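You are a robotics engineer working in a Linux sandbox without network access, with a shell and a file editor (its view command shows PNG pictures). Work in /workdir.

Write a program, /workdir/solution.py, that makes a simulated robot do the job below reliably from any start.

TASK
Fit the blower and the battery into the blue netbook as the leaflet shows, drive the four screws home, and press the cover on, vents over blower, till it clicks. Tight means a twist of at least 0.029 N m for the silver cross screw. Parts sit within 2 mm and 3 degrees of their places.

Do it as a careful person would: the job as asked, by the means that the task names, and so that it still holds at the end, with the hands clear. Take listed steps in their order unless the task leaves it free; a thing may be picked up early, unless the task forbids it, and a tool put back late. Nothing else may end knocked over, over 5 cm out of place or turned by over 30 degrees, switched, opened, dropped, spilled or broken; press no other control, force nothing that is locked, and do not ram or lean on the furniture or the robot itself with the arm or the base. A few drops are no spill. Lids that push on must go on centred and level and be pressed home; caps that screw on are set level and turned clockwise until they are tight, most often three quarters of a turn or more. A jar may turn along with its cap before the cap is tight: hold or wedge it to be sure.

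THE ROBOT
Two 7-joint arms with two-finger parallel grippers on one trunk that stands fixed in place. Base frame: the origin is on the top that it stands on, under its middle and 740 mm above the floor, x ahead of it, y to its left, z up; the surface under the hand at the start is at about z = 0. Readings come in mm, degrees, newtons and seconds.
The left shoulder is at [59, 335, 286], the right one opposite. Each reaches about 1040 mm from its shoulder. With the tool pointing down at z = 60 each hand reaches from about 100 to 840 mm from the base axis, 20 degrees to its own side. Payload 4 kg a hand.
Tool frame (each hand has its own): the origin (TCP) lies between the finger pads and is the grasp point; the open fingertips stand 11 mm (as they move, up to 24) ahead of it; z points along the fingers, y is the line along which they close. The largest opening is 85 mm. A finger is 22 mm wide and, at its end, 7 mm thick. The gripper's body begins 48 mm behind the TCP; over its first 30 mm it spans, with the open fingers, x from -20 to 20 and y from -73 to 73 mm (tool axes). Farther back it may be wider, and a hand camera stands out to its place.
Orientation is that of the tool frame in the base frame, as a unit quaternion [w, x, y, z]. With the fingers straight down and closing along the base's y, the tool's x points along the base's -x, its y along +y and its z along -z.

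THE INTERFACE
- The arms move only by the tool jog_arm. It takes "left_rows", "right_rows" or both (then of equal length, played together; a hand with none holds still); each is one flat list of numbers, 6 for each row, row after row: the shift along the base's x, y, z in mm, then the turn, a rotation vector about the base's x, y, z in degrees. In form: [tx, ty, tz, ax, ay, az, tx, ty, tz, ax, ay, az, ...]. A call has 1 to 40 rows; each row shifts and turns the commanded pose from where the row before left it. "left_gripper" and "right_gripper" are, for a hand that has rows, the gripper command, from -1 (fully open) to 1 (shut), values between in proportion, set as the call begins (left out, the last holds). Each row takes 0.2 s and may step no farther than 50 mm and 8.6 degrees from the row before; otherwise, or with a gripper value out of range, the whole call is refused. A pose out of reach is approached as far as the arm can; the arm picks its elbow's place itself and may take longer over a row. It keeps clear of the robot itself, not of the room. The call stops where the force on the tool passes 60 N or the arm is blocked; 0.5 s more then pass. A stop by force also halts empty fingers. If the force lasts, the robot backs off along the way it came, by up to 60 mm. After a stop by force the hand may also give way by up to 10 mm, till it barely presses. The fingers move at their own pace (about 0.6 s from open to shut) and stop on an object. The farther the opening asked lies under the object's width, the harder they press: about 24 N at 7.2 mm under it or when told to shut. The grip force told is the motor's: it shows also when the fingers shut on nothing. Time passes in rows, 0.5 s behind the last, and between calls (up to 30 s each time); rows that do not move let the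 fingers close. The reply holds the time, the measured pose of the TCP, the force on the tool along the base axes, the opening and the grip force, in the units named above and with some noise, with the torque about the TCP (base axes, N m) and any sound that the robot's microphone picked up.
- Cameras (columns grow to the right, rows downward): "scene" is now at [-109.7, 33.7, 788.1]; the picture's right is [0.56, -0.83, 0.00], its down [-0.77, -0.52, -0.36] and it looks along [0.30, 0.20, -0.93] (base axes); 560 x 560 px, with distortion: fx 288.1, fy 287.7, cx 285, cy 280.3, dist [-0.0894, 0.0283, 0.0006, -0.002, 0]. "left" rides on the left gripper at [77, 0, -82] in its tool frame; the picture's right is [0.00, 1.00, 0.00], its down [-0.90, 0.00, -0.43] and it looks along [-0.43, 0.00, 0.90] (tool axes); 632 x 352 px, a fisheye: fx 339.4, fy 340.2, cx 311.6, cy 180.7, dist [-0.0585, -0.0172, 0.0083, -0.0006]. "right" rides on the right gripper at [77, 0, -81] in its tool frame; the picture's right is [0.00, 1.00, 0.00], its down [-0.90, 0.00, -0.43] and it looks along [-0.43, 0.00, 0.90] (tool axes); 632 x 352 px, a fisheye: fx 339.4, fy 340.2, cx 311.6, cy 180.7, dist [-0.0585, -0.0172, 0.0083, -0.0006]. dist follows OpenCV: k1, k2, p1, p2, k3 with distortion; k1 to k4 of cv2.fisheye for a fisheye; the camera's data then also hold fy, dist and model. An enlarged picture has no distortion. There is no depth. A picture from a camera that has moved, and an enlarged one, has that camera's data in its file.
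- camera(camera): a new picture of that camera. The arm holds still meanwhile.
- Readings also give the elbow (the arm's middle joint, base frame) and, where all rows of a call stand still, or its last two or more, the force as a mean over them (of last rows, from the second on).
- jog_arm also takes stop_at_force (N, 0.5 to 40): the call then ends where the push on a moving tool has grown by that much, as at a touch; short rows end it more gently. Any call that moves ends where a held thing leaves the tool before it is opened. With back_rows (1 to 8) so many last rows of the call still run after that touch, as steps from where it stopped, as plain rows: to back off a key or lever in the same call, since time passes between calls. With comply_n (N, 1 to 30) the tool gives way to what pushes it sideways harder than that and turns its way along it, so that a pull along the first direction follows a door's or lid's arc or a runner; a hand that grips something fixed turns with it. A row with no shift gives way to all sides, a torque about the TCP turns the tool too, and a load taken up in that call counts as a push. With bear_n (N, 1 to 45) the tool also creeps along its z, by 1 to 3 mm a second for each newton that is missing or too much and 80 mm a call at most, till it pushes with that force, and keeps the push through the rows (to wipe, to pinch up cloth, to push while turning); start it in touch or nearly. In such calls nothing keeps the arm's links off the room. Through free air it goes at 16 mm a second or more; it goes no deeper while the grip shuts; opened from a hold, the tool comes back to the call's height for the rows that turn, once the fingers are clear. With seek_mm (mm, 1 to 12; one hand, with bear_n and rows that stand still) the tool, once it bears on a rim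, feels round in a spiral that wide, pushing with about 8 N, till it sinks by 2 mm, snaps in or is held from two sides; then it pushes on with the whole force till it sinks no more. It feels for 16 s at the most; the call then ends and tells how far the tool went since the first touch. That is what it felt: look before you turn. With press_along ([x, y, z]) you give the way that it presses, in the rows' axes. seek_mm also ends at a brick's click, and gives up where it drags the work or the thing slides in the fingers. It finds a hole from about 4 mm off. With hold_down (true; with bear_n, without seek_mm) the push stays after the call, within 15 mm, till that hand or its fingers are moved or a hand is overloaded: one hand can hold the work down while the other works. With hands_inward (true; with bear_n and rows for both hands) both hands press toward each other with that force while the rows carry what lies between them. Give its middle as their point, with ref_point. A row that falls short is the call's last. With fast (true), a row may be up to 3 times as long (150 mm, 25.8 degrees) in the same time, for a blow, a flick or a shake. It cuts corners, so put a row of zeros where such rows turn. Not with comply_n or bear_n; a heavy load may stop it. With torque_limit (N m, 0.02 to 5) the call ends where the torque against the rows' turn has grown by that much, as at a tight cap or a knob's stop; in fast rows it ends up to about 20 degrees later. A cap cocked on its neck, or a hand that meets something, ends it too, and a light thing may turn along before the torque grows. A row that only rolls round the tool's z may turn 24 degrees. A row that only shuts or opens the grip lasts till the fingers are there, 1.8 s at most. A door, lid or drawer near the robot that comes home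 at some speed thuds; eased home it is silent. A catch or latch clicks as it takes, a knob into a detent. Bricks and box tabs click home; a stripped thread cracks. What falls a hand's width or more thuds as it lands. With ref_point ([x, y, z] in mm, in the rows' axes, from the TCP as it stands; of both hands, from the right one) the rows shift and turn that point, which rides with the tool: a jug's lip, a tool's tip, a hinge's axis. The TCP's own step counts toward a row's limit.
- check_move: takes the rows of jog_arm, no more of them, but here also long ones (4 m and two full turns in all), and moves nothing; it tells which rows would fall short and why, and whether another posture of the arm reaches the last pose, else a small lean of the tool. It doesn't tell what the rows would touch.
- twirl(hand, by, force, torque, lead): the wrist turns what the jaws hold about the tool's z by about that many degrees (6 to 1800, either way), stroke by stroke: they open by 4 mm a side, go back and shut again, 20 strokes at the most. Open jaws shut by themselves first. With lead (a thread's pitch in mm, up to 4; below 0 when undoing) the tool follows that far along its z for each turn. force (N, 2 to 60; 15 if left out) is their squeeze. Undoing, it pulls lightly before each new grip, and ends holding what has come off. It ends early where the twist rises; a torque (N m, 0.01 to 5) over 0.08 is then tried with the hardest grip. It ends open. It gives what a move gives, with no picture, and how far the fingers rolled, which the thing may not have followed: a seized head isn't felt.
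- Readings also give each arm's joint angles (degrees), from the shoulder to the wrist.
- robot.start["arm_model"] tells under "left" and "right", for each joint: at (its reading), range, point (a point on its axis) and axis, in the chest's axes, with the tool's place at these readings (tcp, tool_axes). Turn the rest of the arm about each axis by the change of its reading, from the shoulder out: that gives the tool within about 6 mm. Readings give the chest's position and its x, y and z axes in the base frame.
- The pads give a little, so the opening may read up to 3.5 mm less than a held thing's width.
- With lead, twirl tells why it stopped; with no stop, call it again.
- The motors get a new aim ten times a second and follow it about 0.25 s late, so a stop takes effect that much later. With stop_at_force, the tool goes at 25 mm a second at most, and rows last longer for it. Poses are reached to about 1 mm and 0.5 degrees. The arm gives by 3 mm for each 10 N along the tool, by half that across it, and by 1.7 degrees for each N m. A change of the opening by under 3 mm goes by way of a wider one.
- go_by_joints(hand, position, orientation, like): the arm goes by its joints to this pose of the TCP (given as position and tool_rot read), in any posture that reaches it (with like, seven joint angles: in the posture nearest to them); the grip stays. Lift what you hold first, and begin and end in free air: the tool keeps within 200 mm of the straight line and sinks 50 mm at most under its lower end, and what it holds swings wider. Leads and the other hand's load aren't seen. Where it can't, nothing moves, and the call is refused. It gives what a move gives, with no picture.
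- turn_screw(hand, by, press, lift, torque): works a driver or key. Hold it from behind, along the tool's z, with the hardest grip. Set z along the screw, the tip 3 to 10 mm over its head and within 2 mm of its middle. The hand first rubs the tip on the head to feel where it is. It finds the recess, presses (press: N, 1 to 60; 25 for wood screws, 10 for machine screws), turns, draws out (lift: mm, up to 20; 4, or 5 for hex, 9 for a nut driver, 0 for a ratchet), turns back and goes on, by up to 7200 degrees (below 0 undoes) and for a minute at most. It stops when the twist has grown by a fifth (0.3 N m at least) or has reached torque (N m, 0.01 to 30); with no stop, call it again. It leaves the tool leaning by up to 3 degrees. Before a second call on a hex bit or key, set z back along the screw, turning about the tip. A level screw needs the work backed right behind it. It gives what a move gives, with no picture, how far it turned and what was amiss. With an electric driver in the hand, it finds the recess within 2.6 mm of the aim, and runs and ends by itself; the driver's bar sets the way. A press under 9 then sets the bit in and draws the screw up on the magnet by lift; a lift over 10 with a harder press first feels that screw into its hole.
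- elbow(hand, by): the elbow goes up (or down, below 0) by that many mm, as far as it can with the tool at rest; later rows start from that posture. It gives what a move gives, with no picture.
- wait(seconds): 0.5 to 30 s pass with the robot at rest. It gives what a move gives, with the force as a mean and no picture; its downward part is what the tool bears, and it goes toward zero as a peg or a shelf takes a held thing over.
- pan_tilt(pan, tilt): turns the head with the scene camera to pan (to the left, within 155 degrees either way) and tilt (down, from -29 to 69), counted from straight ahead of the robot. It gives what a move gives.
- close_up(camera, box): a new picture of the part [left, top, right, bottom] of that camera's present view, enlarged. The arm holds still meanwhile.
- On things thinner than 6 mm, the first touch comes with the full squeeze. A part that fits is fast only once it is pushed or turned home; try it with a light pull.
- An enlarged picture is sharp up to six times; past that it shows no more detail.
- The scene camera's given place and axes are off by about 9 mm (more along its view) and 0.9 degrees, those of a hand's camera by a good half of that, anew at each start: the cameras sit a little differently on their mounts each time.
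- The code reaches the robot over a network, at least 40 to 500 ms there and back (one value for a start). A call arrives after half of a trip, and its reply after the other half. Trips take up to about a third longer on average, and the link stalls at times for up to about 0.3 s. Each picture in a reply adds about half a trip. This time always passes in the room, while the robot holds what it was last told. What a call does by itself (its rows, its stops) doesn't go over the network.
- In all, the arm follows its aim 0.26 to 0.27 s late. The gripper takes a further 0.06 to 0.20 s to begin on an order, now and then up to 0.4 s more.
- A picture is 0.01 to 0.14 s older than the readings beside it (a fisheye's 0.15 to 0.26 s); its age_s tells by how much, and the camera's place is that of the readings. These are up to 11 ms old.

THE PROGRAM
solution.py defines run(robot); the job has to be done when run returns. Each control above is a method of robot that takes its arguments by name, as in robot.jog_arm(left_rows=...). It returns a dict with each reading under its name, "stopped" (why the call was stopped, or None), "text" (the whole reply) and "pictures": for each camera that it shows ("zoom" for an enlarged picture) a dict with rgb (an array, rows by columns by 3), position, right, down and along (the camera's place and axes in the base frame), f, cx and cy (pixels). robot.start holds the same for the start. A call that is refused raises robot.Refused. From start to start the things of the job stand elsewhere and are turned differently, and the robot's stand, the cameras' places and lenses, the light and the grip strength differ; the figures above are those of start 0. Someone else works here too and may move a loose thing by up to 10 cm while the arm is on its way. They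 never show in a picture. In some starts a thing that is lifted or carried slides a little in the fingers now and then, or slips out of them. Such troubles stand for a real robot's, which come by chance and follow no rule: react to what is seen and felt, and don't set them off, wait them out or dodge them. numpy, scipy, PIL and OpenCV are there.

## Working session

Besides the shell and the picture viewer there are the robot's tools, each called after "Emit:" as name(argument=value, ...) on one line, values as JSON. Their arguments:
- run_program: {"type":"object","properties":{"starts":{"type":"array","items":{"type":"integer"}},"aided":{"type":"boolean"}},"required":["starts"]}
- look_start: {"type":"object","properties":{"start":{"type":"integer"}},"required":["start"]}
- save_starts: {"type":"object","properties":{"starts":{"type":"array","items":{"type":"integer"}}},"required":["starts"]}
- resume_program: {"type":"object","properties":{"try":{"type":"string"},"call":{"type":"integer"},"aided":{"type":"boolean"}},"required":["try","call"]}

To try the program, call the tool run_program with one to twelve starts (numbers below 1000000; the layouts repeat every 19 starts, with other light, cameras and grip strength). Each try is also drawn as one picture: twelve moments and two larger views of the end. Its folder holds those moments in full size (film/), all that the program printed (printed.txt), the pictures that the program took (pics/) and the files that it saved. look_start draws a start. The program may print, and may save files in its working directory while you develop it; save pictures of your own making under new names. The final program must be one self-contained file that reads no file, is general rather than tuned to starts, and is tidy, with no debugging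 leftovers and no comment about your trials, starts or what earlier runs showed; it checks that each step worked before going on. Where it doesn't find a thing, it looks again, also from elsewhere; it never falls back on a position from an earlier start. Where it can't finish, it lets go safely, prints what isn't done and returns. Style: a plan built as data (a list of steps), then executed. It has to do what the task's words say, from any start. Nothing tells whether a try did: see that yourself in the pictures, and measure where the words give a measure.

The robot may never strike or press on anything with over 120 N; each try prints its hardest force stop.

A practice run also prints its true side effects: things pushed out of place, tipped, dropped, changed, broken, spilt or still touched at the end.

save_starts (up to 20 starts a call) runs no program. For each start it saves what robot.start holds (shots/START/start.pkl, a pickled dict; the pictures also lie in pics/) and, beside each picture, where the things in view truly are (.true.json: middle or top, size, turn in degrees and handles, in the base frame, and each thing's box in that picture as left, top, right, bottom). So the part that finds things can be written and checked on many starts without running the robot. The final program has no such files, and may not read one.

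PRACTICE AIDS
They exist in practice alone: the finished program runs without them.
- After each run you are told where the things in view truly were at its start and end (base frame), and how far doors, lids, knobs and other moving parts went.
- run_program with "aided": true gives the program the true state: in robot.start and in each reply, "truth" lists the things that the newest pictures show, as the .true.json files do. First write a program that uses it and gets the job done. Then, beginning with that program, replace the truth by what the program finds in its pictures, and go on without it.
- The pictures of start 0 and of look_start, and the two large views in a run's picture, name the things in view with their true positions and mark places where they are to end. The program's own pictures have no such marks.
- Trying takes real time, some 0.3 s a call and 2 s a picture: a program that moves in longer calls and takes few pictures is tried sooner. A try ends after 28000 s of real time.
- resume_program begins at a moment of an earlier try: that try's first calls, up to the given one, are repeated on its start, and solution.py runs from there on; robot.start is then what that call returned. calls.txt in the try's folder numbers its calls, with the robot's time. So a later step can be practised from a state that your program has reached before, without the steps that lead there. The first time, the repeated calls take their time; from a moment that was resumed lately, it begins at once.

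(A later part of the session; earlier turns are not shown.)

```bash
cd /workdir; cat src/d_finding.py src/e_arms.py
```

```text
# ---------------------------------------------------------------- finding screws

Sighting = namedtuple("Sighting", "pose ring cross")
PITCH = 0.7


def fourfold(image, centre, scale):
    """How much of the pattern round this pixel, or round one close by, repeats with each quarter turn."""
    rings = np.multiply.outer(np.arange(1.2, 2.2, 0.15), np.exp(2j * np.pi * np.arange(48) / 48))
    rings = np.add.outer(corners(*[np.linspace(-0.6, 0.6, 7)] * 2) @ (1, 1j), rings).reshape(-1, 48) / scale
    samples = cv2.remap(image, np.float32(centre[0] + rings.real), np.float32(centre[1] + rings.imag), cv2.INTER_LINEAR)
    power = (np.abs(np.fft.rfft(samples.reshape(49, -1, 48)) / 48) ** 2).mean(1)
    return np.max(power[:, 4::4].sum(1) / (power[:, 2:].sum(1) + 0.012 ** 2))


def screw_heads(views, middle, radius, base, count=1):
    """Where a round head with a cross in it shows, for screws that stand at the height `base`."""
    scale = 0.1 if radius < 20 else 0.22
    chart = Chart(views, middle[:2] - radius - 4, middle[:2] + radius + 4, base + SCREW.level, scale)
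    if not chart.seen.any():
        return []
    image = cv2.GaussianBlur(shades(chart.rgb), (0, 0), max(0.7, 0.16 / scale)) * np.float32((1, 2, 4))
    slopes = (cv2.Sobel(image, -1, 1, 0) + 1j * cv2.Sobel(image, -1, 0, 1)) / (8 * scale)
    power = (np.abs(slopes) ** 2).sum(-1) + 0.05 ** 2
    weight, direction = power ** 0.25, (slopes ** 2).sum(-1) / power
    steps = np.arange(-int(4.5 / scale), int(4.5 / scale) + 1) * scale
    offsets = steps + 1j * steps[:, None]

    def gather(values, kernel):
        return cv2.filter2D(values.astype(np.float32), -1, kernel.astype(np.float32))

    rim, outward = np.exp(-((np.abs(offsets) - 3.1) / 0.5) ** 2), np.exp(2j * np.angle(offsets))
    ring = (gather(weight * direction.real, rim * outward.real)
            + gather(weight * direction.imag, rim * outward.imag)) / gather(weight, rim)
    ring *= cv2.erode(chart.seen.astype(np.uint8), np.ones((int(5 / scale),) * 2), borderValue=0)
    brass = gather(image[..., 1] < -1, np.abs(offsets) < 2.4) * scale ** 2 > 1.5
    return [Sighting(flat(*chart.place((column, row)), base), value,
                     0 if brass[row, column] else fourfold(image[..., 0], (column, row), scale))
            for column, row, value in peaks(ring, 5 / scale, count, 0.45)]


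def is_screw(head):
    return head.cross > 0.25 and (head.ring > 0.77 or head.cross > 0.75)


def screw_shows(view, pose):
    """Does a screw stand at this pose? From a slant it is its shank that stands out."""
    heads = screw_heads([view], pose[:3, 3], 4, pose[2, 3])
    shank, beside = (shades(view.sample(apply(pose, points)[None])[0][0]) for points in
                     (corners(range(-2, 3), range(-2, 3), (3,)), np.c_[disc(0, 0, 8), np.full(25, 3)]))
    return bool(heads and heads[0].ring > 0.6) or np.mean(length(shank - np.median(beside, 0)) > 0.2) > 0.2


def brightness(view, pose, points, rows):
    """The logarithm of the brightness at these points, which are in the axes of `pose`, as so many rows."""
    return np.log(view.sample(apply(pose, points).reshape(rows, -1, 3))[0].mean(-1) + 10)


def threads(view, middle, radius):
    """Poses at which stripes of the thread's pitch show along x, on a patch no wider than a shank."""
    scale, found = 0.15, []
    steps, along = np.arange(-radius - 4, radius + 4, scale), np.arange(-17, 18)[None] * scale
    grid, window = np.stack(np.broadcast_arrays(steps, steps[:, None], 0), -1), np.cos(along * np.pi / 5.6)
    for yaw in range(0, 180, 15):
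        colours, clear = view.sample(apply(flat(*middle, yaw), grid))
        fine = np.log(colours.mean(-1) + 10)
        fine -= cv2.GaussianBlur(fine, (17, 1), 0.4 / scale)
        waves = [sum(cv2.filter2D(fine, -1, window * wave(2 * np.pi * along / (PITCH * share))) ** 2 for wave in (np.sin, np.cos))
                 for share in (0.88, 0.96, 1.04)]
        purity = (np.max([cv2.blur(power, (1, 13)) for power in waves], 0) * 2 / along.size
                  / (cv2.blur(cv2.filter2D(fine ** 2, -1, window ** 2), (1, 13)) + 0.003))
        beside = np.roll(purity, int(4 / scale), 0) + np.roll(purity, -int(4 / scale), 0)
        found += [(value, flat(*middle, yaw) @ flat(steps[column], steps[row]))
                  for column, row, value in peaks((purity - beside / 2) * clear, 4 / scale, 5, 0.24)]
    best = []
    for _, pose in sorted(found, key=lambda entry: -entry[0]):
        if sum(apart(pose, other) < 4 for other in best) < 3:
            best.append(pose)
    return best[:20]


def lying_screws(view, middle, radius, base):
    """Where a thread shows with a screw's outline round it and a smooth head beside it, as level poses."""
    fits = []
    for shank, way in itertools.product(threads(view, (*middle[:2], base + 4), radius), (0, 180)):
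        fit = measure(LYING_SCREW, [view], shank @ flat(yaw=way) @ flat(2.3, 0, -4), 1.6, (1, 1, 0, 0, 0, 8))
        head = brightness(view, fit.pose, corners(np.linspace(1.8, 3.2, 8), np.linspace(-2.6, 2.6, 9), (5,)), 8)
        body = brightness(view, fit.pose, corners(np.linspace(-4.5, 0, 30), np.linspace(-1.3, 1.3, 9), (4,)), 30)
        if fit.score > 0.6 and head.std(0).mean() < 0.12 and head.mean() > body.mean() + 0.05:
            fits.append((fit.score - 2 * head.std(0).mean(), fit.pose))
    return [pose for _, pose in sorted(fits, key=lambda entry: -entry[0])]


def head_down_screw(view, head):
    """If this round thing is a bright screw that stands on its head, its flat tip over the middle: its pose."""
    base = head.pose[2, 3]
    pose = flat(*view.ground(view.pixels(apply(head.pose, (0, 0, SCREW.level))), base + 5)[:2], base)

    def rings(pose, height, *radii):
        return brightness(view, pose, np.vstack([np.c_[disc(0, 0, r), np.full(25, height)] for r in radii]), len(radii))

    def shine(pose):
        *tip, chamfer = rings(pose, SCREW.level, 0.4, 1.05, 1.65)
        return np.min(tip) - np.ptp(tip) - np.percentile(chamfer, 70)

    rim, beside = rings(pose, 5, 2.9, 4.2)
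    if head.ring < 0.7 or np.percentile(rim, 20) < np.median(beside) + 0.15:
        return None
    pose = max((pose @ flat(*shift) for shift in corners(*[np.linspace(-1.5, 1.5, 16)] * 2)), key=shine)
    return pose if shine(pose) > 0.05 else None


# ---------------------------------------------------------------- finding the screwdriver

def is_handle(rgb):
    return shades(rgb)[..., 2] > 0.6


def fallen_driver(views, low, high, base):
    """The best fit of a lying screwdriver to the patches of its handle's green within a rectangle, or None."""
    fits = []
    for own in by_camera(views):
        chart = Chart(own, np.subtract(low, 90), np.add(high, 90), base + LYING_DRIVER.level, 1)
        for outline in patches(chart, morph(morph(is_handle(chart.rgb), cv2.MORPH_OPEN, 1), cv2.MORPH_DILATE, 20), 3000, 15000):
            middle, (first, second), yaw = cv2.minAreaRect(outline)
            fits += [fit_lying(LYING_DRIVER, own, flat(*middle, base, yaw + 90 * (second > first) + way) @ flat(-ahead), 7,
                               (10, 10, 10, 0, 5, 10)) for way in (0, 180) for ahead in (8, 18, 28, 38)]
    return max(filter(convincing, fits), key=lambda fit: fit.score, default=None)


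# ---------------------------------------------------------------- the table and what stands on it

def table_pixels(chart):
    """Where the chart shows the bare green table."""
    tint = cv2.GaussianBlur(shades(chart.rgb), (0, 0), 0.8)
    greenish = chart.seen & (tint[..., 2] > 0.08) & (tint[..., 2] < 0.5)
    usual = np.median(tint[greenish], 0) if greenish.any() else np.zeros(3)
    return chart.seen & np.all(np.abs(tint - usual) < (0.9, 0.25, 0.45 * usual[2]), -1)


def balanced(views):
    """One camera's views, with their colours scaled so that the table looks as it does to the others."""
    views = list(filter(None, views))
    chart = Chart(views, (-80, -700), (600, 750), 0, 5)
    table = chart.rgb[table_pixels(chart)]
    for view in views if len(table) else ():
        view.rgb *= MAT / np.median(table, 0)
    return views


def morph(mask, operation, size):
    kernel = cv2.getStructuringElement(cv2.MORPH_ELLIPSE, (2 * int(size) + 1,) * 2)
    return cv2.morphologyEx(mask.astype(np.uint8), operation, kernel) > 0


def patches(chart, mask, least, most=np.inf):
    """The outlines, on the table, of the mask's patches whose area lies within these bounds."""
    outlines, _ = cv2.findContours(mask.astype(np.uint8), cv2.RETR_EXTERNAL, cv2.CHAIN_APPROX_SIMPLE)
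    return [chart.place(outline[:, 0]).astype(np.float32) for outline in outlines
            if least < cv2.contourArea(outline) * chart.scale ** 2 < most]


def specks(views, low, high, blocks):
    """The places of screw-sized things that lie by themselves on the table, outside these boxes."""
    chart = Chart(views, low, high, 9, 0.5)
    table = table_pixels(chart)
    other = morph(~table, cv2.MORPH_CLOSE, 2) & ~chart.shadow(blocks)
    found = []
    for outline in patches(chart, other, 9, 130):
        middle, radius = cv2.minEnclosingCircle(outline)
        if radius < 10 and chart.at(table, disc(*middle, radius + 2)).mean() > 0.7:
            found.append(np.array(middle))
    return found


def leaflet_box(chart, table, hull):
    """The leaning board whose foot is the hull's longest side that faces the robot."""
    left, right = max(zip(hull, np.roll(hull, -1, 0)), key=lambda side: (side[0] - side[1])[1] - 2.5 * np.ptp(side, 0)[0])
    along = unit(left - right)
    on_line = hull[np.abs((hull - right) @ (along[1], -along[0])) < 9] @ along - right @ along
    ends = np.array([on_line.min(), on_line.max()])
    free = chart.at(table, right + np.outer(ends + (-14, 14), along))
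    ends += max(0, 420 - np.ptp(ends)) * np.where(free, 0, (-1, 1))
    foot = flat(*right, 0, np.degrees(np.arctan2(-along[0], along[1])))
    return box(foot @ frame(turn=(0, 19, 0)), (0, 200), ends, (-100, 285))


class Terrain:
    """The cells of the table that are taken. Small patches count as low things, large ones as tall."""

    LOW, HIGH, SCALE = (-120, -1100), (900, 1200), 2

    def __init__(self, chart, taken):
        self.chart, self.tall = chart, morph(morph(taken, cv2.MORPH_OPEN, 27), cv2.MORPH_DILATE, 14)
        self.mark(taken)

    def mark(self, taken):
        self.taken = taken
        self.layers = [(self.SCALE * cv2.distanceTransform(np.uint8(~mask), cv2.DIST_L2, 5).clip(0, 999), height)
                       for mask, height in ((taken, 22), (morph(taken & self.tall, cv2.MORPH_DILATE, 6), 80))]

    def add(self, outline):
        self.mark(self.taken | self.chart.filled(outline))

    def carve(self, view):
        """Free the cells in which a picture shows the bare table."""
        bare = table_pixels(Chart([view], self.LOW, self.HIGH, 0, self.SCALE))
        self.mark(morph(self.taken & ~bare, cv2.MORPH_OPEN, 2))

    def distance(self, points):
        return np.min([np.hypot(self.chart.at(gaps, points), np.maximum(np.asarray(points)[..., 2] - height, 0))
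                       for gaps, height in self.layers], 0)


def surroundings(views, known):
    """The walls, the leaflets and whatever else stands on the table besides the `known` boxes."""
    chart = Chart(views, Terrain.LOW, Terrain.HIGH, 0, Terrain.SCALE)
    table = table_pixels(chart)
    top = np.vstack([patch for patch in patches(chart, morph(table, cv2.MORPH_OPEN, 6), 20000) if patch[:, 0].min() < 400])
    far, right, left = top[top[:, 1] > -200, 0].max(), top[:, 1].min(), top[:, 1].max()
    walls = [box(flat(), (far, 3000), (-3000, 3000), (0, 3000)), box(flat(), (-3000, 3000), (left, 3000), (0, 3000))]
    (_, r0), (c1, r1) = chart.cell([(0, right + 30), (far - 30, left - 30)]).astype(int)
    busy = np.zeros_like(table)
    busy[r0:r1, :c1] = (morph(chart.seen, cv2.MORPH_ERODE, 10) & ~table)[r0:r1, :c1]
    busy &= ~morph(chart.shadow(known), cv2.MORPH_DILATE, 4)
    tint = shades(chart.rgb) - np.median(shades(chart.rgb[table]), 0)
    paper = busy & (tint[..., 0] > 0) & (np.abs(tint[..., 1]) < 0.35)
    leaflets = []
    for outline in patches(chart, morph(morph(paper, cv2.MORPH_CLOSE, 2), cv2.MORPH_OPEN, 1), 20000):
        hull = cv2.convexHull(outline)[:, 0]
        if hull[:, 0].min() > 200:
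            leaflets.append(leaflet_box(chart, table, hull))
            busy &= ~morph(chart.filled(hull), cv2.MORPH_DILATE, 5)
    return {"walls": walls, "leaflets": leaflets, "clutter": [Terrain(chart, morph(busy, cv2.MORPH_OPEN, 2))]}

# ---------------------------------------------------------------- the robot's body

TRUNK = [box(flat(yaw=yaw), (-47, 47), (-28, 28), (0, 70)) for yaw in (0, 45, 90, 135)] + [
    box(flat(), (-70, 66), (-28, 28), (70, 112)),
    box(frame(turn=(0, -10.7, 0)), (-25, 25), (-25, 25), (100, 800)),
    box(flat(-150, 0, 830), (-90, 90), (-90, 90), (-90, 90))]
PARKED = (0, -25, 0, 45, 0, 60)
FINGER_BALLS = 10


def fingertips(opening):
    """How far the fingertips stand ahead of the TCP."""
    return np.sqrt(57.15 ** 2 - (opening / 2 - 5.4) ** 2) - 32.5


def hand_balls(opening):
    """Balls (x, y, z, radius) in tool axes that fill the hand, the fingers' ends first."""
    tip, y = fingertips(opening), opening / 2
    side = np.array([(-6, y + 3, tip - 5, 5), (6, y + 3, tip - 5, 5), (-4, y + 6, tip - 14, 7), (4, y + 6, tip - 14, 7),
                     (0, y + 7, tip - 26, 11), (0, y + 11, tip - 42, 16), (0, y + 13, tip - 62, 21),
                     (0, y / 2 + 24, -62, 25), (50, 20, -155, 32)])
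    middle = [(85, 0, -92, 27), (-40, 0, -92, 26)] + [(0, 0, z, 43) for z in range(-88, -300, -42)]
    return np.vstack([np.stack([side, side * (1, -1, 1, 1)], 1).reshape(-1, 4), middle])


def hand_outline(opening):
    """Corners of the blocks of the hand that its own camera sees."""
    tip, y = fingertips(opening), opening / 2
    side = [corners((-11.5, 11.5), (y - 0.3, y + 8), (tip - 40, tip + 0.7)),
            corners((-8, 8), (y, y + 17), (tip - 40, tip - 5)),
            corners((-20, 20), (y - 4, y + 30), (tip - 62, tip - 38)),
            np.vstack([corners((-20, 20), (y - 6, y + 34), (tip - 58,)), corners((-20, 20), (4, 75), (-60,))])]
    return side + [block * (1, -1, 1) for block in side] + [corners((-32, 30), (-70, 70), (-72, -50))]


def spin(angles, axis):
    return Rotation.from_rotvec(np.multiply.outer(angles, np.eye(3)[axis])).as_matrix()


class Linkage:
    """An arm as a chain of z and y joints. Postures are rows of seven joint angles."""

    def __init__(self, model, chest):
        points, axes = np.array(model["point"]) + chest, unit(np.array(model["axis"]))
        tcp, self.tool = np.array(model["tcp"]) + chest, np.array(model["tool_axes"]).T
        for joint in reversed(range(7)):
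            undo = Rotation.from_rotvec(-np.radians(model["at"][joint]) * axes[joint]).as_matrix()
            points[joint + 1:] = (points[joint + 1:] - points[joint]) @ undo.T + points[joint]
            axes[joint + 1:] = axes[joint + 1:] @ undo.T
            tcp, self.tool = undo @ (tcp - points[joint]) + points[joint], undo @ self.tool
        self.limits, self.signs = np.array(model["range"], float), np.sign(axes.sum(1))
        self.shoulder = np.r_[points[0, :2], points[1, 2]]
        self.upper, self.fore, self.hand = np.diff([*points[1::2, 2], tcp[2]])

    def forward(self, postures):
        """Elbows, wrists and tool poses."""
        angles = np.radians(np.atleast_2d(postures)) * self.signs
        turns = list(itertools.accumulate((spin(angles[:, j], 2 - j % 2) for j in range(7)), np.matmul))
        elbows = self.shoulder + self.upper * turns[1][..., 2]
        wrists = elbows + self.fore * turns[3][..., 2]
        poses = np.tile(np.eye(4), (len(angles), 1, 1))
        poses[:, :3, :3], poses[:, :3, 3] = turns[6] @ self.tool, wrists + self.hand * turns[6][..., 2]
        return elbows, wrists, poses

    def solve(self, poses, swivels):
        """Elbow-up postures for these poses, with the third joint at `swivels`, and the degrees to spare."""
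        poses = np.reshape(poses, (-1, 4, 4))
        x, y, z = (poses[:, :3, 3] - self.hand * poses[:, :3, 2] - self.shoulder).T
        cosine = (x * x + y * y + z * z - self.upper ** 2 - self.fore ** 2) / (2 * self.upper * self.fore)
        bend, swivel = np.arccos(np.clip(cosine, -1, 1)), np.radians(swivels) * self.signs[2] + 0 * x
        out, aside = self.fore * np.sin(bend) * np.array([np.cos(swivel), np.sin(swivel)])
        ahead = np.sqrt(np.maximum(x * x + y * y - aside ** 2, 0))
        first = [np.arctan2(y, x) - np.arctan2(aside, ahead),
                 np.arctan2(ahead, z) - np.arctan2(out, self.upper + self.fore * np.cos(bend)), swivel, bend]
        forearm = spin(first[0], 2) @ spin(first[1], 1) @ spin(swivel, 2) @ spin(bend, 1)
        rest = forearm.transpose(0, 2, 1) @ poses[:, :3, :3] @ self.tool.T
        way = np.where(rest[:, 0, 2] < 0, -1, 1)
        last = [np.arctan2(way * rest[:, 1, 2], way * rest[:, 0, 2]), way * np.arccos(np.clip(rest[:, 2, 2], -1, 1)),
                np.arctan2(way * rest[:, 2, 1], -way * rest[:, 2, 0])]
        postures = (np.degrees(np.stack(first + last, 1)) * self.signs + 180) % 360 - 180
        spare = np.minimum(postures - self.limits[:, 0], self.limits[:, 1] - postures)
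        spare[:, 3] = np.minimum(4 * spare[:, 3], postures[:, 3] - 8)
        return postures, np.where(ahead > 0, spare.min(1), -99)

    def allows(self, postures):
        return bool(np.all((postures >= self.limits[:, 0] - 1) & (postures <= self.limits[:, 1] + 1)))

    def raised(self, posture, height):
        """The posture with the tool lifted to `height`, and drawn in where the arm is too short for that."""
        _, (wrist,), (pose,) = self.forward(posture)
        lift = height - pose[2, 3]
        if lift < 5:
            return posture
        reach = wrist + (0, 0, lift) - self.shoulder
        most = np.sqrt(max((self.upper + self.fore - 12) ** 2 - reach[2] ** 2, 0))
        inward = reach[:2] * min(0, most / length(reach[:2]) - 1)
        (lifted,), (spare,) = self.solve(flat(*inward, lift) @ pose, posture[2])
        return lifted if spare > 0 and np.abs(lifted - posture).max() < 120 else posture

    def balls(self, postures, tool_balls):
        """Centres and radii of balls that fill the arm: five for the upper arm, five for the forearm, the rest."""
        elbows, wrists, poses = self.forward(postures)
        shares = np.linspace(0.2, 1, 5)[:, None]
        return (np.concatenate([self.shoulder + shares * (elbows - self.shoulder)[:, None],
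                                elbows[:, None] + shares * (wrists - elbows)[:, None],
                                tool_balls[:, :3] @ poses[:, :3, :3].transpose(0, 2, 1) + poses[:, None, :3, 3]], 1),
                np.r_[[52] * 5, [47] * 5, tool_balls[:, 3]])

    def post(self):
        """Centres and radii of balls that fill the arm's fixed part."""
        return np.linspace(self.shoulder * (1, 1, 0.05), self.shoulder, 8), np.full(8, 51.0)


def ball_gaps(centres, radii, others, other_radii):
    return (length(centres[:, :, None] - others) - radii[:, None] - other_radii).min((1, 2))
```

```bash
cd /workdir; cat src/f_motion.py src/g_things.py
```

```text
# ---------------------------------------------------------------- cameras and hands

class Stuck(Trouble):
    """The robot has refused a call."""


class OutOfReach(Trouble):
    """No posture of the arm does what is asked."""


class Link:
    """The robot with its newest readings."""

    def __init__(self, robot):
        self.robot, self.now, self.heard = robot, robot.start, ""

    def call(self, control, **arguments):
        plain = {name: value.ravel().tolist() if isinstance(value, (np.ndarray, np.generic)) and np.ndim(value)
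                 else value for name, value in arguments.items()}
        try:
            reply = getattr(self.robot, control)(**plain)
        except self.robot.Refused as refusal:
            raise Stuck(f"{control} was refused: {refusal}") from None
        if "left_position" in reply:
            self.now = reply
        self.heard += " ".join(line for line in reply["text"].splitlines() if "heard" in line)
        return reply


class Camera:
    """Takes enlarged pictures of chosen places and marks where the robot hides the view."""

    def __init__(self, link, name, hands):
        self.link, self.name, self.hands = link, name, hands
        self.lens, self.mount = link.robot.start["pictures"][name], np.zeros(6)
        self.carrier, self.aim = None, np.eye(4)

    def look(self, point, radius, at_load=False):
        """A picture of everything within `radius` of the point, or None if the camera doesn't face it."""
        lens, (rows, columns) = self.lens, self.lens["rgb"].shape[:2]
        x, y, z = apply(inverse(self.carrier @ frame(self.mount[:3], self.mount[3:]) @ self.aim), point)
        bearing, width = np.arctan2(np.hypot(x, y), z), np.arctan2(radius, length(np.array([x, y, z])))
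        angles = np.clip([bearing, bearing + width, bearing - width], -1.2, 1.2)
        spread = angles if lens["model"] == "fisheye" else np.tan(np.clip(angles, -1, 1))
        spread = lens["f"] * spread * (1 + lens["dist"][0] * spread ** 2 + lens["dist"][1] * spread ** 4)
        column, row = np.array([lens["cx"], lens["cy"]]) + spread[0] * unit(np.array([x, y]))
        wide = max((spread[1] - spread[2]) / 2, columns / 12)
        if not (-wide / 2 < column < columns + wide / 2 and -wide / 2 < row < rows + wide / 2):
            return None
        wide = min(wide, columns / 2 - 2)
        column, row = np.clip(column, wide, columns - 1 - wide), np.clip(row, 10, rows - 11)
        high = min(wide, row, rows - 1 - row)
        reply = self.link.call("close_up", camera=self.name,
                               box=np.round([column - wide, row - high, column + wide, row + high]).astype(int))
        view = View(reply["pictures"]["zoom"], self.carrier, self.mount)
        self.mark_robot(view, at_load)
        return view

    def mark_robot(self, view, at_load):
        directions = unit(corners(*[(-1, 0, 1)] * 3)) * 1.12
        for block in TRUNK[:5]:
            view.hide(block.corners())
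        for low, high in itertools.pairwise(np.linspace(-1, 1, 9) * TRUNK[5].half[2]):
            view.hide(apply(TRUNK[5].pose, corners((-22, 22), (-22, 22), (low, high))))
        for hand in self.hands.values():
            for centre, radius in zip(*hand.body(with_hand=hand.side != self.name)):
                view.hide(centre + (radius + 4) * directions)
            if hand.side == self.name:
                for block in hand_outline(hand.opening):
                    view.hide(apply(hand.pose, block))
            if len(hand.load) and not at_load:
                view.hide(apply(hand.pose, np.vstack([ball[:3] + 1.4 * ball[3] * directions for ball in hand.load])))


class Head(Camera):
    def face(self, pan, tilt):
        self.link.call("pan_tilt", pan=pan, tilt=tilt)
        picture = self.link.call("camera", camera="scene")["pictures"]["scene"]
        self.carrier = frame(picture["position"])
        self.carrier[:3, :3] = axes_of(picture)


Stance = namedtuple("Stance", "pose posture score")
SWIVELS = (0, -25, 25, -50, 50)
UNFIT, NO_LOAD = -1000.0, np.zeros((0, 4))
DETOURS = np.array([[15, 0, 0, 0, 0, 0, 0], [0, 10, 0, -20, 0, 10, 0], [0, 0, 20, 0, 0, 0, 0], [0, 0, 0, 0, 0, 0, 50]])


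class Hand(Camera):
    """An arm, its gripper and its camera. `room` maps names to the boxes that it must keep clear of."""

    def __init__(self, link, side, hands, room):
        super().__init__(link, side, hands)
        self.side, self.room, self.calibrated = side, room, False
        self.linkage = Linkage(link.now["arm_model"][side], np.array(link.now["chest position"]))
        self.eye = frame(apply(inverse(self.pose), self.lens["position"]))
        self.aim[:3, :3] = self.pose[:3, :3].T @ axes_of(self.lens)
        self.load, self.still, self.trail = NO_LOAD, False, []

    def reading(self, name):
        return np.array(self.link.now[f"{self.side}_{name}"], float)

    @property
    def pose(self):
        pose = frame(self.reading("position"))
        pose[:3, :3] = Rotation.from_quat(np.roll(self.reading("tool_rot"), -1)).as_matrix()
        return pose

    @property
    def posture(self):
        return self.reading("joint angles")

    @property
    def opening(self):
        return float(self.reading("opening"))

    def look(self, point, radius, at_load=False):
        if not self.still:
            self.link.call("wait", seconds=0.5)
        self.carrier, self.still = self.pose @ self.eye, True
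        return super().look(point, radius, at_load)

    def body(self, with_hand=True, parked=False):
        (centres,), radii = self.linkage.balls([*PARKED, 0] if parked else self.posture, hand_balls(self.opening))
        post, post_radii = self.linkage.post()
        count = len(radii) if with_hand else 10
        return np.vstack([post, centres[:count]]), np.r_[post_radii, radii[:count]]

    # -- planning

    def clearance(self, postures, opening, load=NO_LOAD, touching=(), alone=False):
        """The least gap to anything in each posture.

        The fingers' ends and the load may meet `touching`. If `alone`, the other arm counts as parked.
        """
        own = hand_balls(opening)
        centres, radii = self.linkage.balls(postures, np.vstack([own, load]))
        rest = np.r_[:10, 10 + FINGER_BALLS:10 + len(own)]
        gaps = [ball_gaps(centres[:, 7:], radii[7:], *self.linkage.post()),
                ball_gaps(centres[:, 10:], radii[10:], centres[:, None, :3], radii[:3])]
        gaps += [ball_gaps(centres, radii, *hand.body(parked=alone)) - 20
                 for hand in self.hands.values() if hand is not self]
        for name, blocks in self.room.items():
            tested = rest if name in touching else slice(None)
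            gaps += [(block.distance(centres[:, tested]) - radii[tested]).min(1) for block in blocks]
        return np.min(gaps, 0)

    def stances(self, poses, opening, load=NO_LOAD, touching=(), rise=0.0, stroke=0, spindle=DOWN, near=None):
        """For each pose, the best posture and how good it is, there and `rise` higher.

        The tool must be able to turn clockwise by `stroke` about `spindle`, which is a pose in its own axes.
        The elbow swings to either side in such strokes.
        """
        poses = np.reshape(poses, (-1, 4, 4))
        best = [Stance(pose, None, UNFIT) for pose in poses]
        trials = [(lift, 0, 0) for lift in {0.0, rise}]
        trials += [(0, roll, swing) for roll in np.linspace(0, stroke, 5) for swing in (0, 40, -40) if stroke]
        for swivel in SWIVELS[:1] if stroke else SWIVELS:
            postures, spare = self.linkage.solve(poses, swivel)
            alive = np.flatnonzero([room > 2 and stance.score < 30 for room, stance in zip(spare, best)])
            gap = np.full(len(poses), 25.0)
            for lift, roll, swing in trials:
                if len(alive):
                    turned = flat(z=lift) @ poses[alive] @ spindle @ flat(yaw=-roll) @ inverse(spindle)
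                    tried, room = self.linkage.solve(turned, swivel + swing)
                    if not swing:
                        wrapped = np.abs(postures[alive, 6] + roll * self.linkage.signs[6] - tried[:, 6]) > 120
                        spare[alive] = np.minimum(spare[alive], room - 4 * bool(stroke) - 99 * wrapped)
                    gap[alive] = np.minimum(gap[alive], self.clearance(tried, opening, load, touching, True))
                    alive = alive[(spare[alive] > 2) & (gap[alive] > -3)]
            way = np.abs(postures - (self.posture if near is None else near)).max(1)
            scores = gap + 2 * np.minimum(gap - 6, 0) + np.minimum(spare, 12) - 0.08 * abs(swivel) - 0.02 * way
            for i in alive:
                if scores[i] > best[i].score:
                    best[i] = Stance(poses[i], postures[i], scores[i])
        return best

    def stance(self, poses, opening, costs=0.0, **demands):
        """The best of these poses after their costs."""
        options = self.stances(poses, opening, **demands)
        scores = np.array([option.score for option in options]) - costs
        return options[scores.argmax()]._replace(score=scores.max())

    def route(self, start, goal):
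        """Postures that lead from `start` to `goal` clear of everything, as low as that can be done, or None."""
        rng = np.random.default_rng(0)
        ends = self.linkage.forward([start, goal])[2][:, :3, 3]
        end_gaps = self.clearance([start, goal], self.opening, self.load)

        def margin(path):
            """By how much the path keeps the gap that is wanted: 20 mm, less near an end that has less."""
            steps = np.vstack([np.linspace(a, b, int(np.abs(b - a).max() / 1.5) + 2) for a, b in itertools.pairwise(path)])
            ways = length(self.linkage.forward(steps)[2][:, None, :3, 3] - ends)
            wanted = np.minimum((end_gaps - 2 + 0.15 * ways).min(1), 20)
            gaps = self.clearance(steps, self.opening, self.load)
            return (gaps - wanted).min(), (gaps - np.minimum(wanted, 4)).min()

        def paths():
            """Ways over the top at rising heights, with detours once the straight ones are 100 mm higher."""
            heights = (0, 25, 50, 85, 130, 180, 250, 350, 450)
            tops = {height: [self.linkage.raised(end, ends[:, 2].min() + height) for end in (start, goal)] for height in heights}
            tries = [(height + 100 * (count > 0) + 6 * count, height, count) for height in heights for count in range(25)]
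            for _, height, count in sorted(tries):
                up, down = tops[height]
                yield [start, up, *[(up + down) / 2 + rng.normal(size=4) @ DETOURS] * (count > 0), down, goal]

        best, most = None, -np.inf
        for path in filter(self.linkage.allows, paths()):
            spare, safety = margin(path)
            if spare >= 0:
                return path
            if spare > most and safety > -4:
                best, most = path, spare
        return best

    # -- moving

    def command(self, control, **arguments):
        self.still = False
        reply = self.link.call(control, **arguments)
        if len(self.load) and ("left the tool" in reply["text"] or self.opening < 2.5):
            self.load = NO_LOAD
            raise Trouble("the held thing slipped out of the fingers")
        return reply

    def hop(self, pose, posture, halvings=4):
        """Go by the joints. If the robot sees no way, go in two halves, or a short way along a straight line."""
        quaternion = np.roll(Rotation.from_matrix(pose[:3, :3]).as_quat(), 1)
        try:
            reply = self.command("go_by_joints", hand=self.side, position=pose[:3, 3], orientation=quaternion,
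                                 like=np.array(posture, float))
        except Stuck:
            if np.abs(posture - self.posture).max() < 15 and length((pose - self.pose)[:3, 3]) < 70:
                return self.glide(pose)
            if not halvings:
                raise
            half = (posture + self.posture) / 2
            self.hop(self.linkage.forward(half)[2][0], half, halvings - 1)
            return self.hop(pose, posture, halvings - 1)
        if reply["stopped"] and length(self.pose[:3, 3] - pose[:3, 3]) > 3:
            raise Trouble(f"the {self.side} arm was stopped: {reply['stopped']}")

    def glide(self, pose):
        way = np.r_[(pose - self.pose)[:3, 3], turn_of(pose @ inverse(self.pose))]
        count = min(40, int(max(length(way[:3]) / 8, length(way[3:]) / 4)) + 1)
        self.jog([way / count] * count)
        if length(self.pose[:3, 3] - pose[:3, 3]) > 6:
            raise Trouble(f"the {self.side} arm can't get to {np.round(pose[:3, 3])}")

    def follow(self, path):
        for a, b in itertools.pairwise(path):
            if np.abs(b - a).max() > 0.01:
                for posture in np.linspace(a, b, int(np.abs(b - a)[:6].max() / 45) + 2)[1:]:
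                    yield posture

    def travel(self, stance):
        """Go to the stance. If there is no way from here, go back the way the arm came, and on from there."""
        for back in range(len(self.trail) + 1):
            retreat = [self.posture, *self.trail[::-1][:back]]
            path = self.route(retreat[-1], stance.posture)
            if path:
                break
        else:
            raise Trouble(f"the {self.side} arm has no free way")
        self.trail = (self.trail[:len(self.trail) - back] + path)[-10:]
        *between, last = [*self.follow(retreat + path)] or [stance.posture]
        for posture in between:
            self.hop(self.linkage.forward(posture)[2][0], posture)
        self.hop(stance.pose, last)

    def nudge(self, pose):
        """A short and straight move that leaves the elbow where it is."""
        (posture,), _ = self.linkage.solve(pose, self.posture[2])
        self.hop(pose, posture)

    def approach(self, stance, rise):
        """Go to the place `rise` above the stance."""
        above = flat(z=rise) @ stance.pose
        self.travel(Stance(above, self.linkage.solve(above, stance.posture[2])[0][0], stance.score))

    def settle(self, pose, within=0.6):
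        """Move to a pose close by, and aim off by a part of what is missed till it is reached."""
        aim = pose
        for tries in range(3):
            miss = (pose - self.pose)[:3, 3]
            if length(miss * (1, 1, 0.6)) < within and length(turn_of(inverse(pose) @ self.pose)) < within:
                return
            aim = flat(*np.clip(miss, -1, 1) / 2) @ aim if tries else pose
            self.nudge(aim)

    def jog(self, rows, **options):
        return self.command("jog_arm", **{self.side + "_rows": np.array(rows, float)}, **options)

    def roll(self, angle, pose, first=(), **options):
        """After the `first` rows, turn the tool about the z axis of `pose`, which rides with it."""
        count = int(np.ceil(abs(angle) / 8.5))
        return self.jog([*first] + [[0, 0, 0, *(angle / count * pose[:3, 2])]] * count,
                        ref_point=(pose - self.pose)[:3, 3], **options)

    def lift(self, height):
        self.nudge(flat(z=height) @ self.pose)

    def touch(self, depth, force, step=1.0):
        """Go down by `depth` at most, till something is met. True if it was."""
        count = min(40, int(np.ceil(depth / step)))
        return bool(self.jog([[0, 0, -depth / count, 0, 0, 0]] * count, stop_at_force=force)["stopped"])

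    def fingers(self, opening):
        if opening > 0:
            self.load = NO_LOAD
        self.jog([0] * 6, **{self.side + "_gripper": float(np.clip(1 - opening / 42.6, -1, 1))})

    def face(self, point, distance, slant=0, yaws=range(0, 360, 15), roll=None):
        """Bring the camera `distance` from the point, `slant` degrees from straight above it, with a free view.

        `roll` is an angle wished for the last joint.
        """
        poses, costs = [], []
        for farther, ahead, off, yaw in itertools.product((0, 50, 120), (10, 25)[:2 - bool(len(self.load))],
                                                          (0, -10, 12, 25), yaws):
            pose = flat(*point, yaw) @ DOWN @ frame(turn=(0, -slant - off, 0)) @ flat(z=-distance - farther)
            poses.append(pose @ frame(turn=(0, ahead, 0)) @ inverse(self.eye))
            costs.append(0.1 * farther + 0.8 * abs(off))
        poses, costs = np.array(poses), np.array(costs)
        rays = np.linspace(point, (poses @ self.eye)[:, :3, 3], 16)[2:]
        blocks = [block for blocks in self.room.values() for block in blocks if block.distance(point) > 4]
        blocked = np.min([block.distance(rays) for block in blocks], (0, 1)) < 5
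        costs += 25 * blocked
        if roll is not None:
            costs += 0.25 * np.abs(self.linkage.solve(poses, 0)[0][:, 6] - roll)
        for most in (5, 15, np.inf):
            tried = np.flatnonzero(costs <= costs.min() + most)
            stance = self.stance(poses[tried], self.opening, costs[tried], load=self.load)
            if stance.score > 28 - costs.min() - most:
                break
        if stance.posture is None:
            raise OutOfReach(f"the {self.side} hand can't get a view of {np.round(point[:2])}")
        self.travel(stance)

    @property
    def parked(self):
        return np.abs(self.posture[:6] - PARKED).max() < 12

    def park(self):
        if not self.parked:
            posture = np.r_[PARKED, self.posture[6]]
            self.travel(Stance(self.linkage.forward(posture)[2][0], posture, 0))



# ---------------------------------------------------------------- the things of the job, and how they are held

SEATS = {"blower": flat(-85, 43.7, 10), "battery": flat(0, -50, 10), "cover": flat(0, 0, 19)}
MAT_SPANS = (-165, 165), (-115, 115), (-1, 2)
FLOOR, TAB_TOP = 10.0, 18.2
SCREW_SET, HEAD_SET, HEAD_HOME, RECESS = 15.0, 27.0, 22.0, 3.0
FLATS, EDGES, DRIVER_REST = 21.2, 22.85, 6.0

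# Where the upright screw and screwdriver are in the axes of the lying ones.
SCREW_LAID, DRIVER_LAID = frame((-5.8, 0, 1.55), (0, 75, 0)), frame((-64, 0, 10.6), (0, 90, 0))


def hold(point, yaw, lean, width, by_corner=False):
    """The tool's pose in a thing's axes: fingertips no lower than `point`, leaning about the closing line."""
    along = np.clip(lean, -9.5, 9.5) * by_corner
    lift = (11 - abs(along)) * np.sin(np.radians(abs(lean)))
    return flat(*point, yaw) @ DOWN @ frame((0, 0, -lift), (0, lean, 0)) @ frame((along, 0, -fingertips(width)))


class Holds(namedtuple("Holds", "cost width poses spare turned", defaults=(False, None))):
    """Tool poses that grip a thing across the same width and come to the same.

    `spare` ones only serve to shift it. `turned` is the shape in which it is then put down, and the tool's pose in that.
    """

    def serve(self, shifting):
        return self.spare or not self.turned if shifting else not self.spare


def holds_from_above(point, yaw, width, leans, most=-1, by_corner=False, cost=0):
    """Holds from both sides and at several leans. Those that lean more than `most` are spare."""
    return [Holds(cost + 0.4 * abs(lean), width, [hold(point, yaw + way, lean, width, by_corner)], abs(lean) > most)
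            for lean in leans for way in (0, 180)]


def holds_all_round(height, lean, width, aside=0.0):
    return [hold((0, 0, height), yaw, lean, width, True) @ flat(aside) for yaw in range(0, 360, 15)]


def righting_hold(cost, width, pose, upright, laid):
    """A slanting hold on a lying thing, with which it can be stood up."""
    return Holds(cost, width, [pose], turned=(upright, inverse(laid) @ pose))


class Shape:
    """A way in which a thing rests. `bodies` are the spans of boxes that fill it.

    To take it, the fingers open `room` wider than it and lift it by `rise`.
    """

    def __init__(self, model, bodies, holds=(), room=14.0, rise=30.0, fallen=False):
        self.model, self.bodies, self.holds = model, bodies, sorted(holds, key=lambda holds: holds.cost)
        self.room, self.rise, self.fallen = room, rise, fallen

    def blocks(self, pose):
        return [box(pose, *spans) for spans in self.bodies]

    def balls(self, pose):
        """Balls that fill the shape at this pose."""
        balls = []
        for block in self.blocks(pose):
            radius = block.half.min()
            stations = [np.linspace(radius - half, half - radius, int((half - radius) / 11) + 2 - (half == radius))
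                        for half in block.half]
            balls += [(*centre, radius) for centre in apply(block.pose, corners(*stations))]
        return np.array(balls)


SCREW_STANDS = Shape(
    SCREW, [((-3.5, 3.5), (-3.5, 3.5), (0, 12))],
    [Holds(0.4 * abs(lean), 7, holds_all_round(6, lean, 7)) for lean in range(-30, 31, 10)], room=8, rise=25)

SCREW_LIES = Shape(
    LYING_SCREW, [((-6, 7), (-3.5, 3.5), (0, 7))],
    [*[righting_hold(abs(lean - 55), 7, hold((2.3 + 0.35 * (55 - lean), 0, 0.3), 0, lean, 7, True), SCREW_STANDS, SCREW_LAID)
       for lean in (55, 52, 58, 49)],
     *holds_from_above((3, 0, 0.3), 0, 7, (0, -25, 25, -45, 45), by_corner=True),
     *holds_from_above((0.5, 0, 0.3), 90, 12.4, (0, -25, 25, -45, 45), by_corner=True, cost=5),
     *[holds for way in (-1, 1) for holds in
       holds_from_above((3 + 8.5 * way, 0, 0.3), 0, 7, (0,), cost=3)
       + holds_from_above((1.5, 0, 0.3), 25 * way, 7, (0,), cost=4)
       + holds_from_above((0.5, 8.5 * way, 0.3), 90, 12.4, (0,), cost=8)]], room=8, rise=25, fallen=True)

SCREW_ON_ITS_HEAD = Shape(
    SCREW, SCREW_STANDS.bodies,
    [Holds(2 * height, width, holds_all_round(height, 0, width, 7.5), True, (SCREW_LIES, hold((3, 0, 0.3), 180, 55, 7, True)))
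     for height, width in ((0.6, 7), (6.5, 5))], room=8, rise=25, fallen=True)

DRIVER_HOLD = hold((0, 0, 81.6), 0, 0, 21)
DRIVER_STANDS = Shape(
    DRIVER, [((-8, 8), (-8, 8), (34, 128)), ((-3, 3), (-3, 3), (0, 34))],
    [Holds(0, FLATS, holds_all_round(81.6, 0, 21))], rise=58)

DRIVER_LIES = Shape(
    LYING_DRIVER, [((-31, 67), (-10, 10), (0, 20)), ((-64, -31), (-3, 3), (7, 13))],
    [*[righting_hold(0.3 * abs(lean - 48), FLATS, hold((16, 0, 1), 0, lean, FLATS), DRIVER_STANDS, DRIVER_LAID)
       for lean in (58, 48, 38, 25, 12, 0)],
     *holds_from_above((16, 0, 1), 0, FLATS, range(-30, 31, 15))], rise=58, fallen=True)


class Thing:
    """A thing on the table. `base` is the height that it is first looked for at, `home` where it was first taken from."""

    def __init__(self, name, shape, base=0.0):
        self.name, self.shape, self.base = name, shape, base
        self.pose = self.seat = self.home = None

    @property
    def model(self):
        return self.shape.model

    @property
    def middle(self):
        return apply(self.pose, (0, 0, self.model.level))

    @property
    def body(self):
        return self.shape.blocks(self.pose)[0]


def things_of_the_job():
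    leans = range(-40, 41, 10)
    return [
        Thing("netbook", Shape(NETBOOK, [((-141, 141), (-96, 96), (0, 27))])),
        Thing("blower", Shape(BLOWER, [((-36, 36), (-28, 28), (0, 9))],
                              holds_from_above((0, 19, 2.5), 90, 49, range(-40, 41, 8), 16)
                              + holds_from_above((0, 0.2, 2.5), 0, 55.5, range(-16, 17, 8)))),
        Thing("battery", Shape(BATTERY, [((-114, 114), (-26, 40), (0, 10))],
                               holds_from_above((0, 0, 1), 0, 52, leans, 20)
                               + [holds for u in (-28, 28) for holds in holds_from_above((u, 0, 1), 0, 52, (0, -20, 20), cost=8)]), 12),
        Thing("cover", Shape(COVER, [((-140, 140), (-95, 95), (0, 14))],
                             [holds for v in STRIPS for holds in holds_from_above((0, v, 6.8), 0, 10, leans, 20)]), 16),
        Thing("screwdriver's foot", Shape(FOOT, [((-30, 30), (-30, 30), (0, 6)), ((-11, 11), (-11, 11), (0, 39))])),
        Thing("screwdriver", DRIVER_STANDS)]
```

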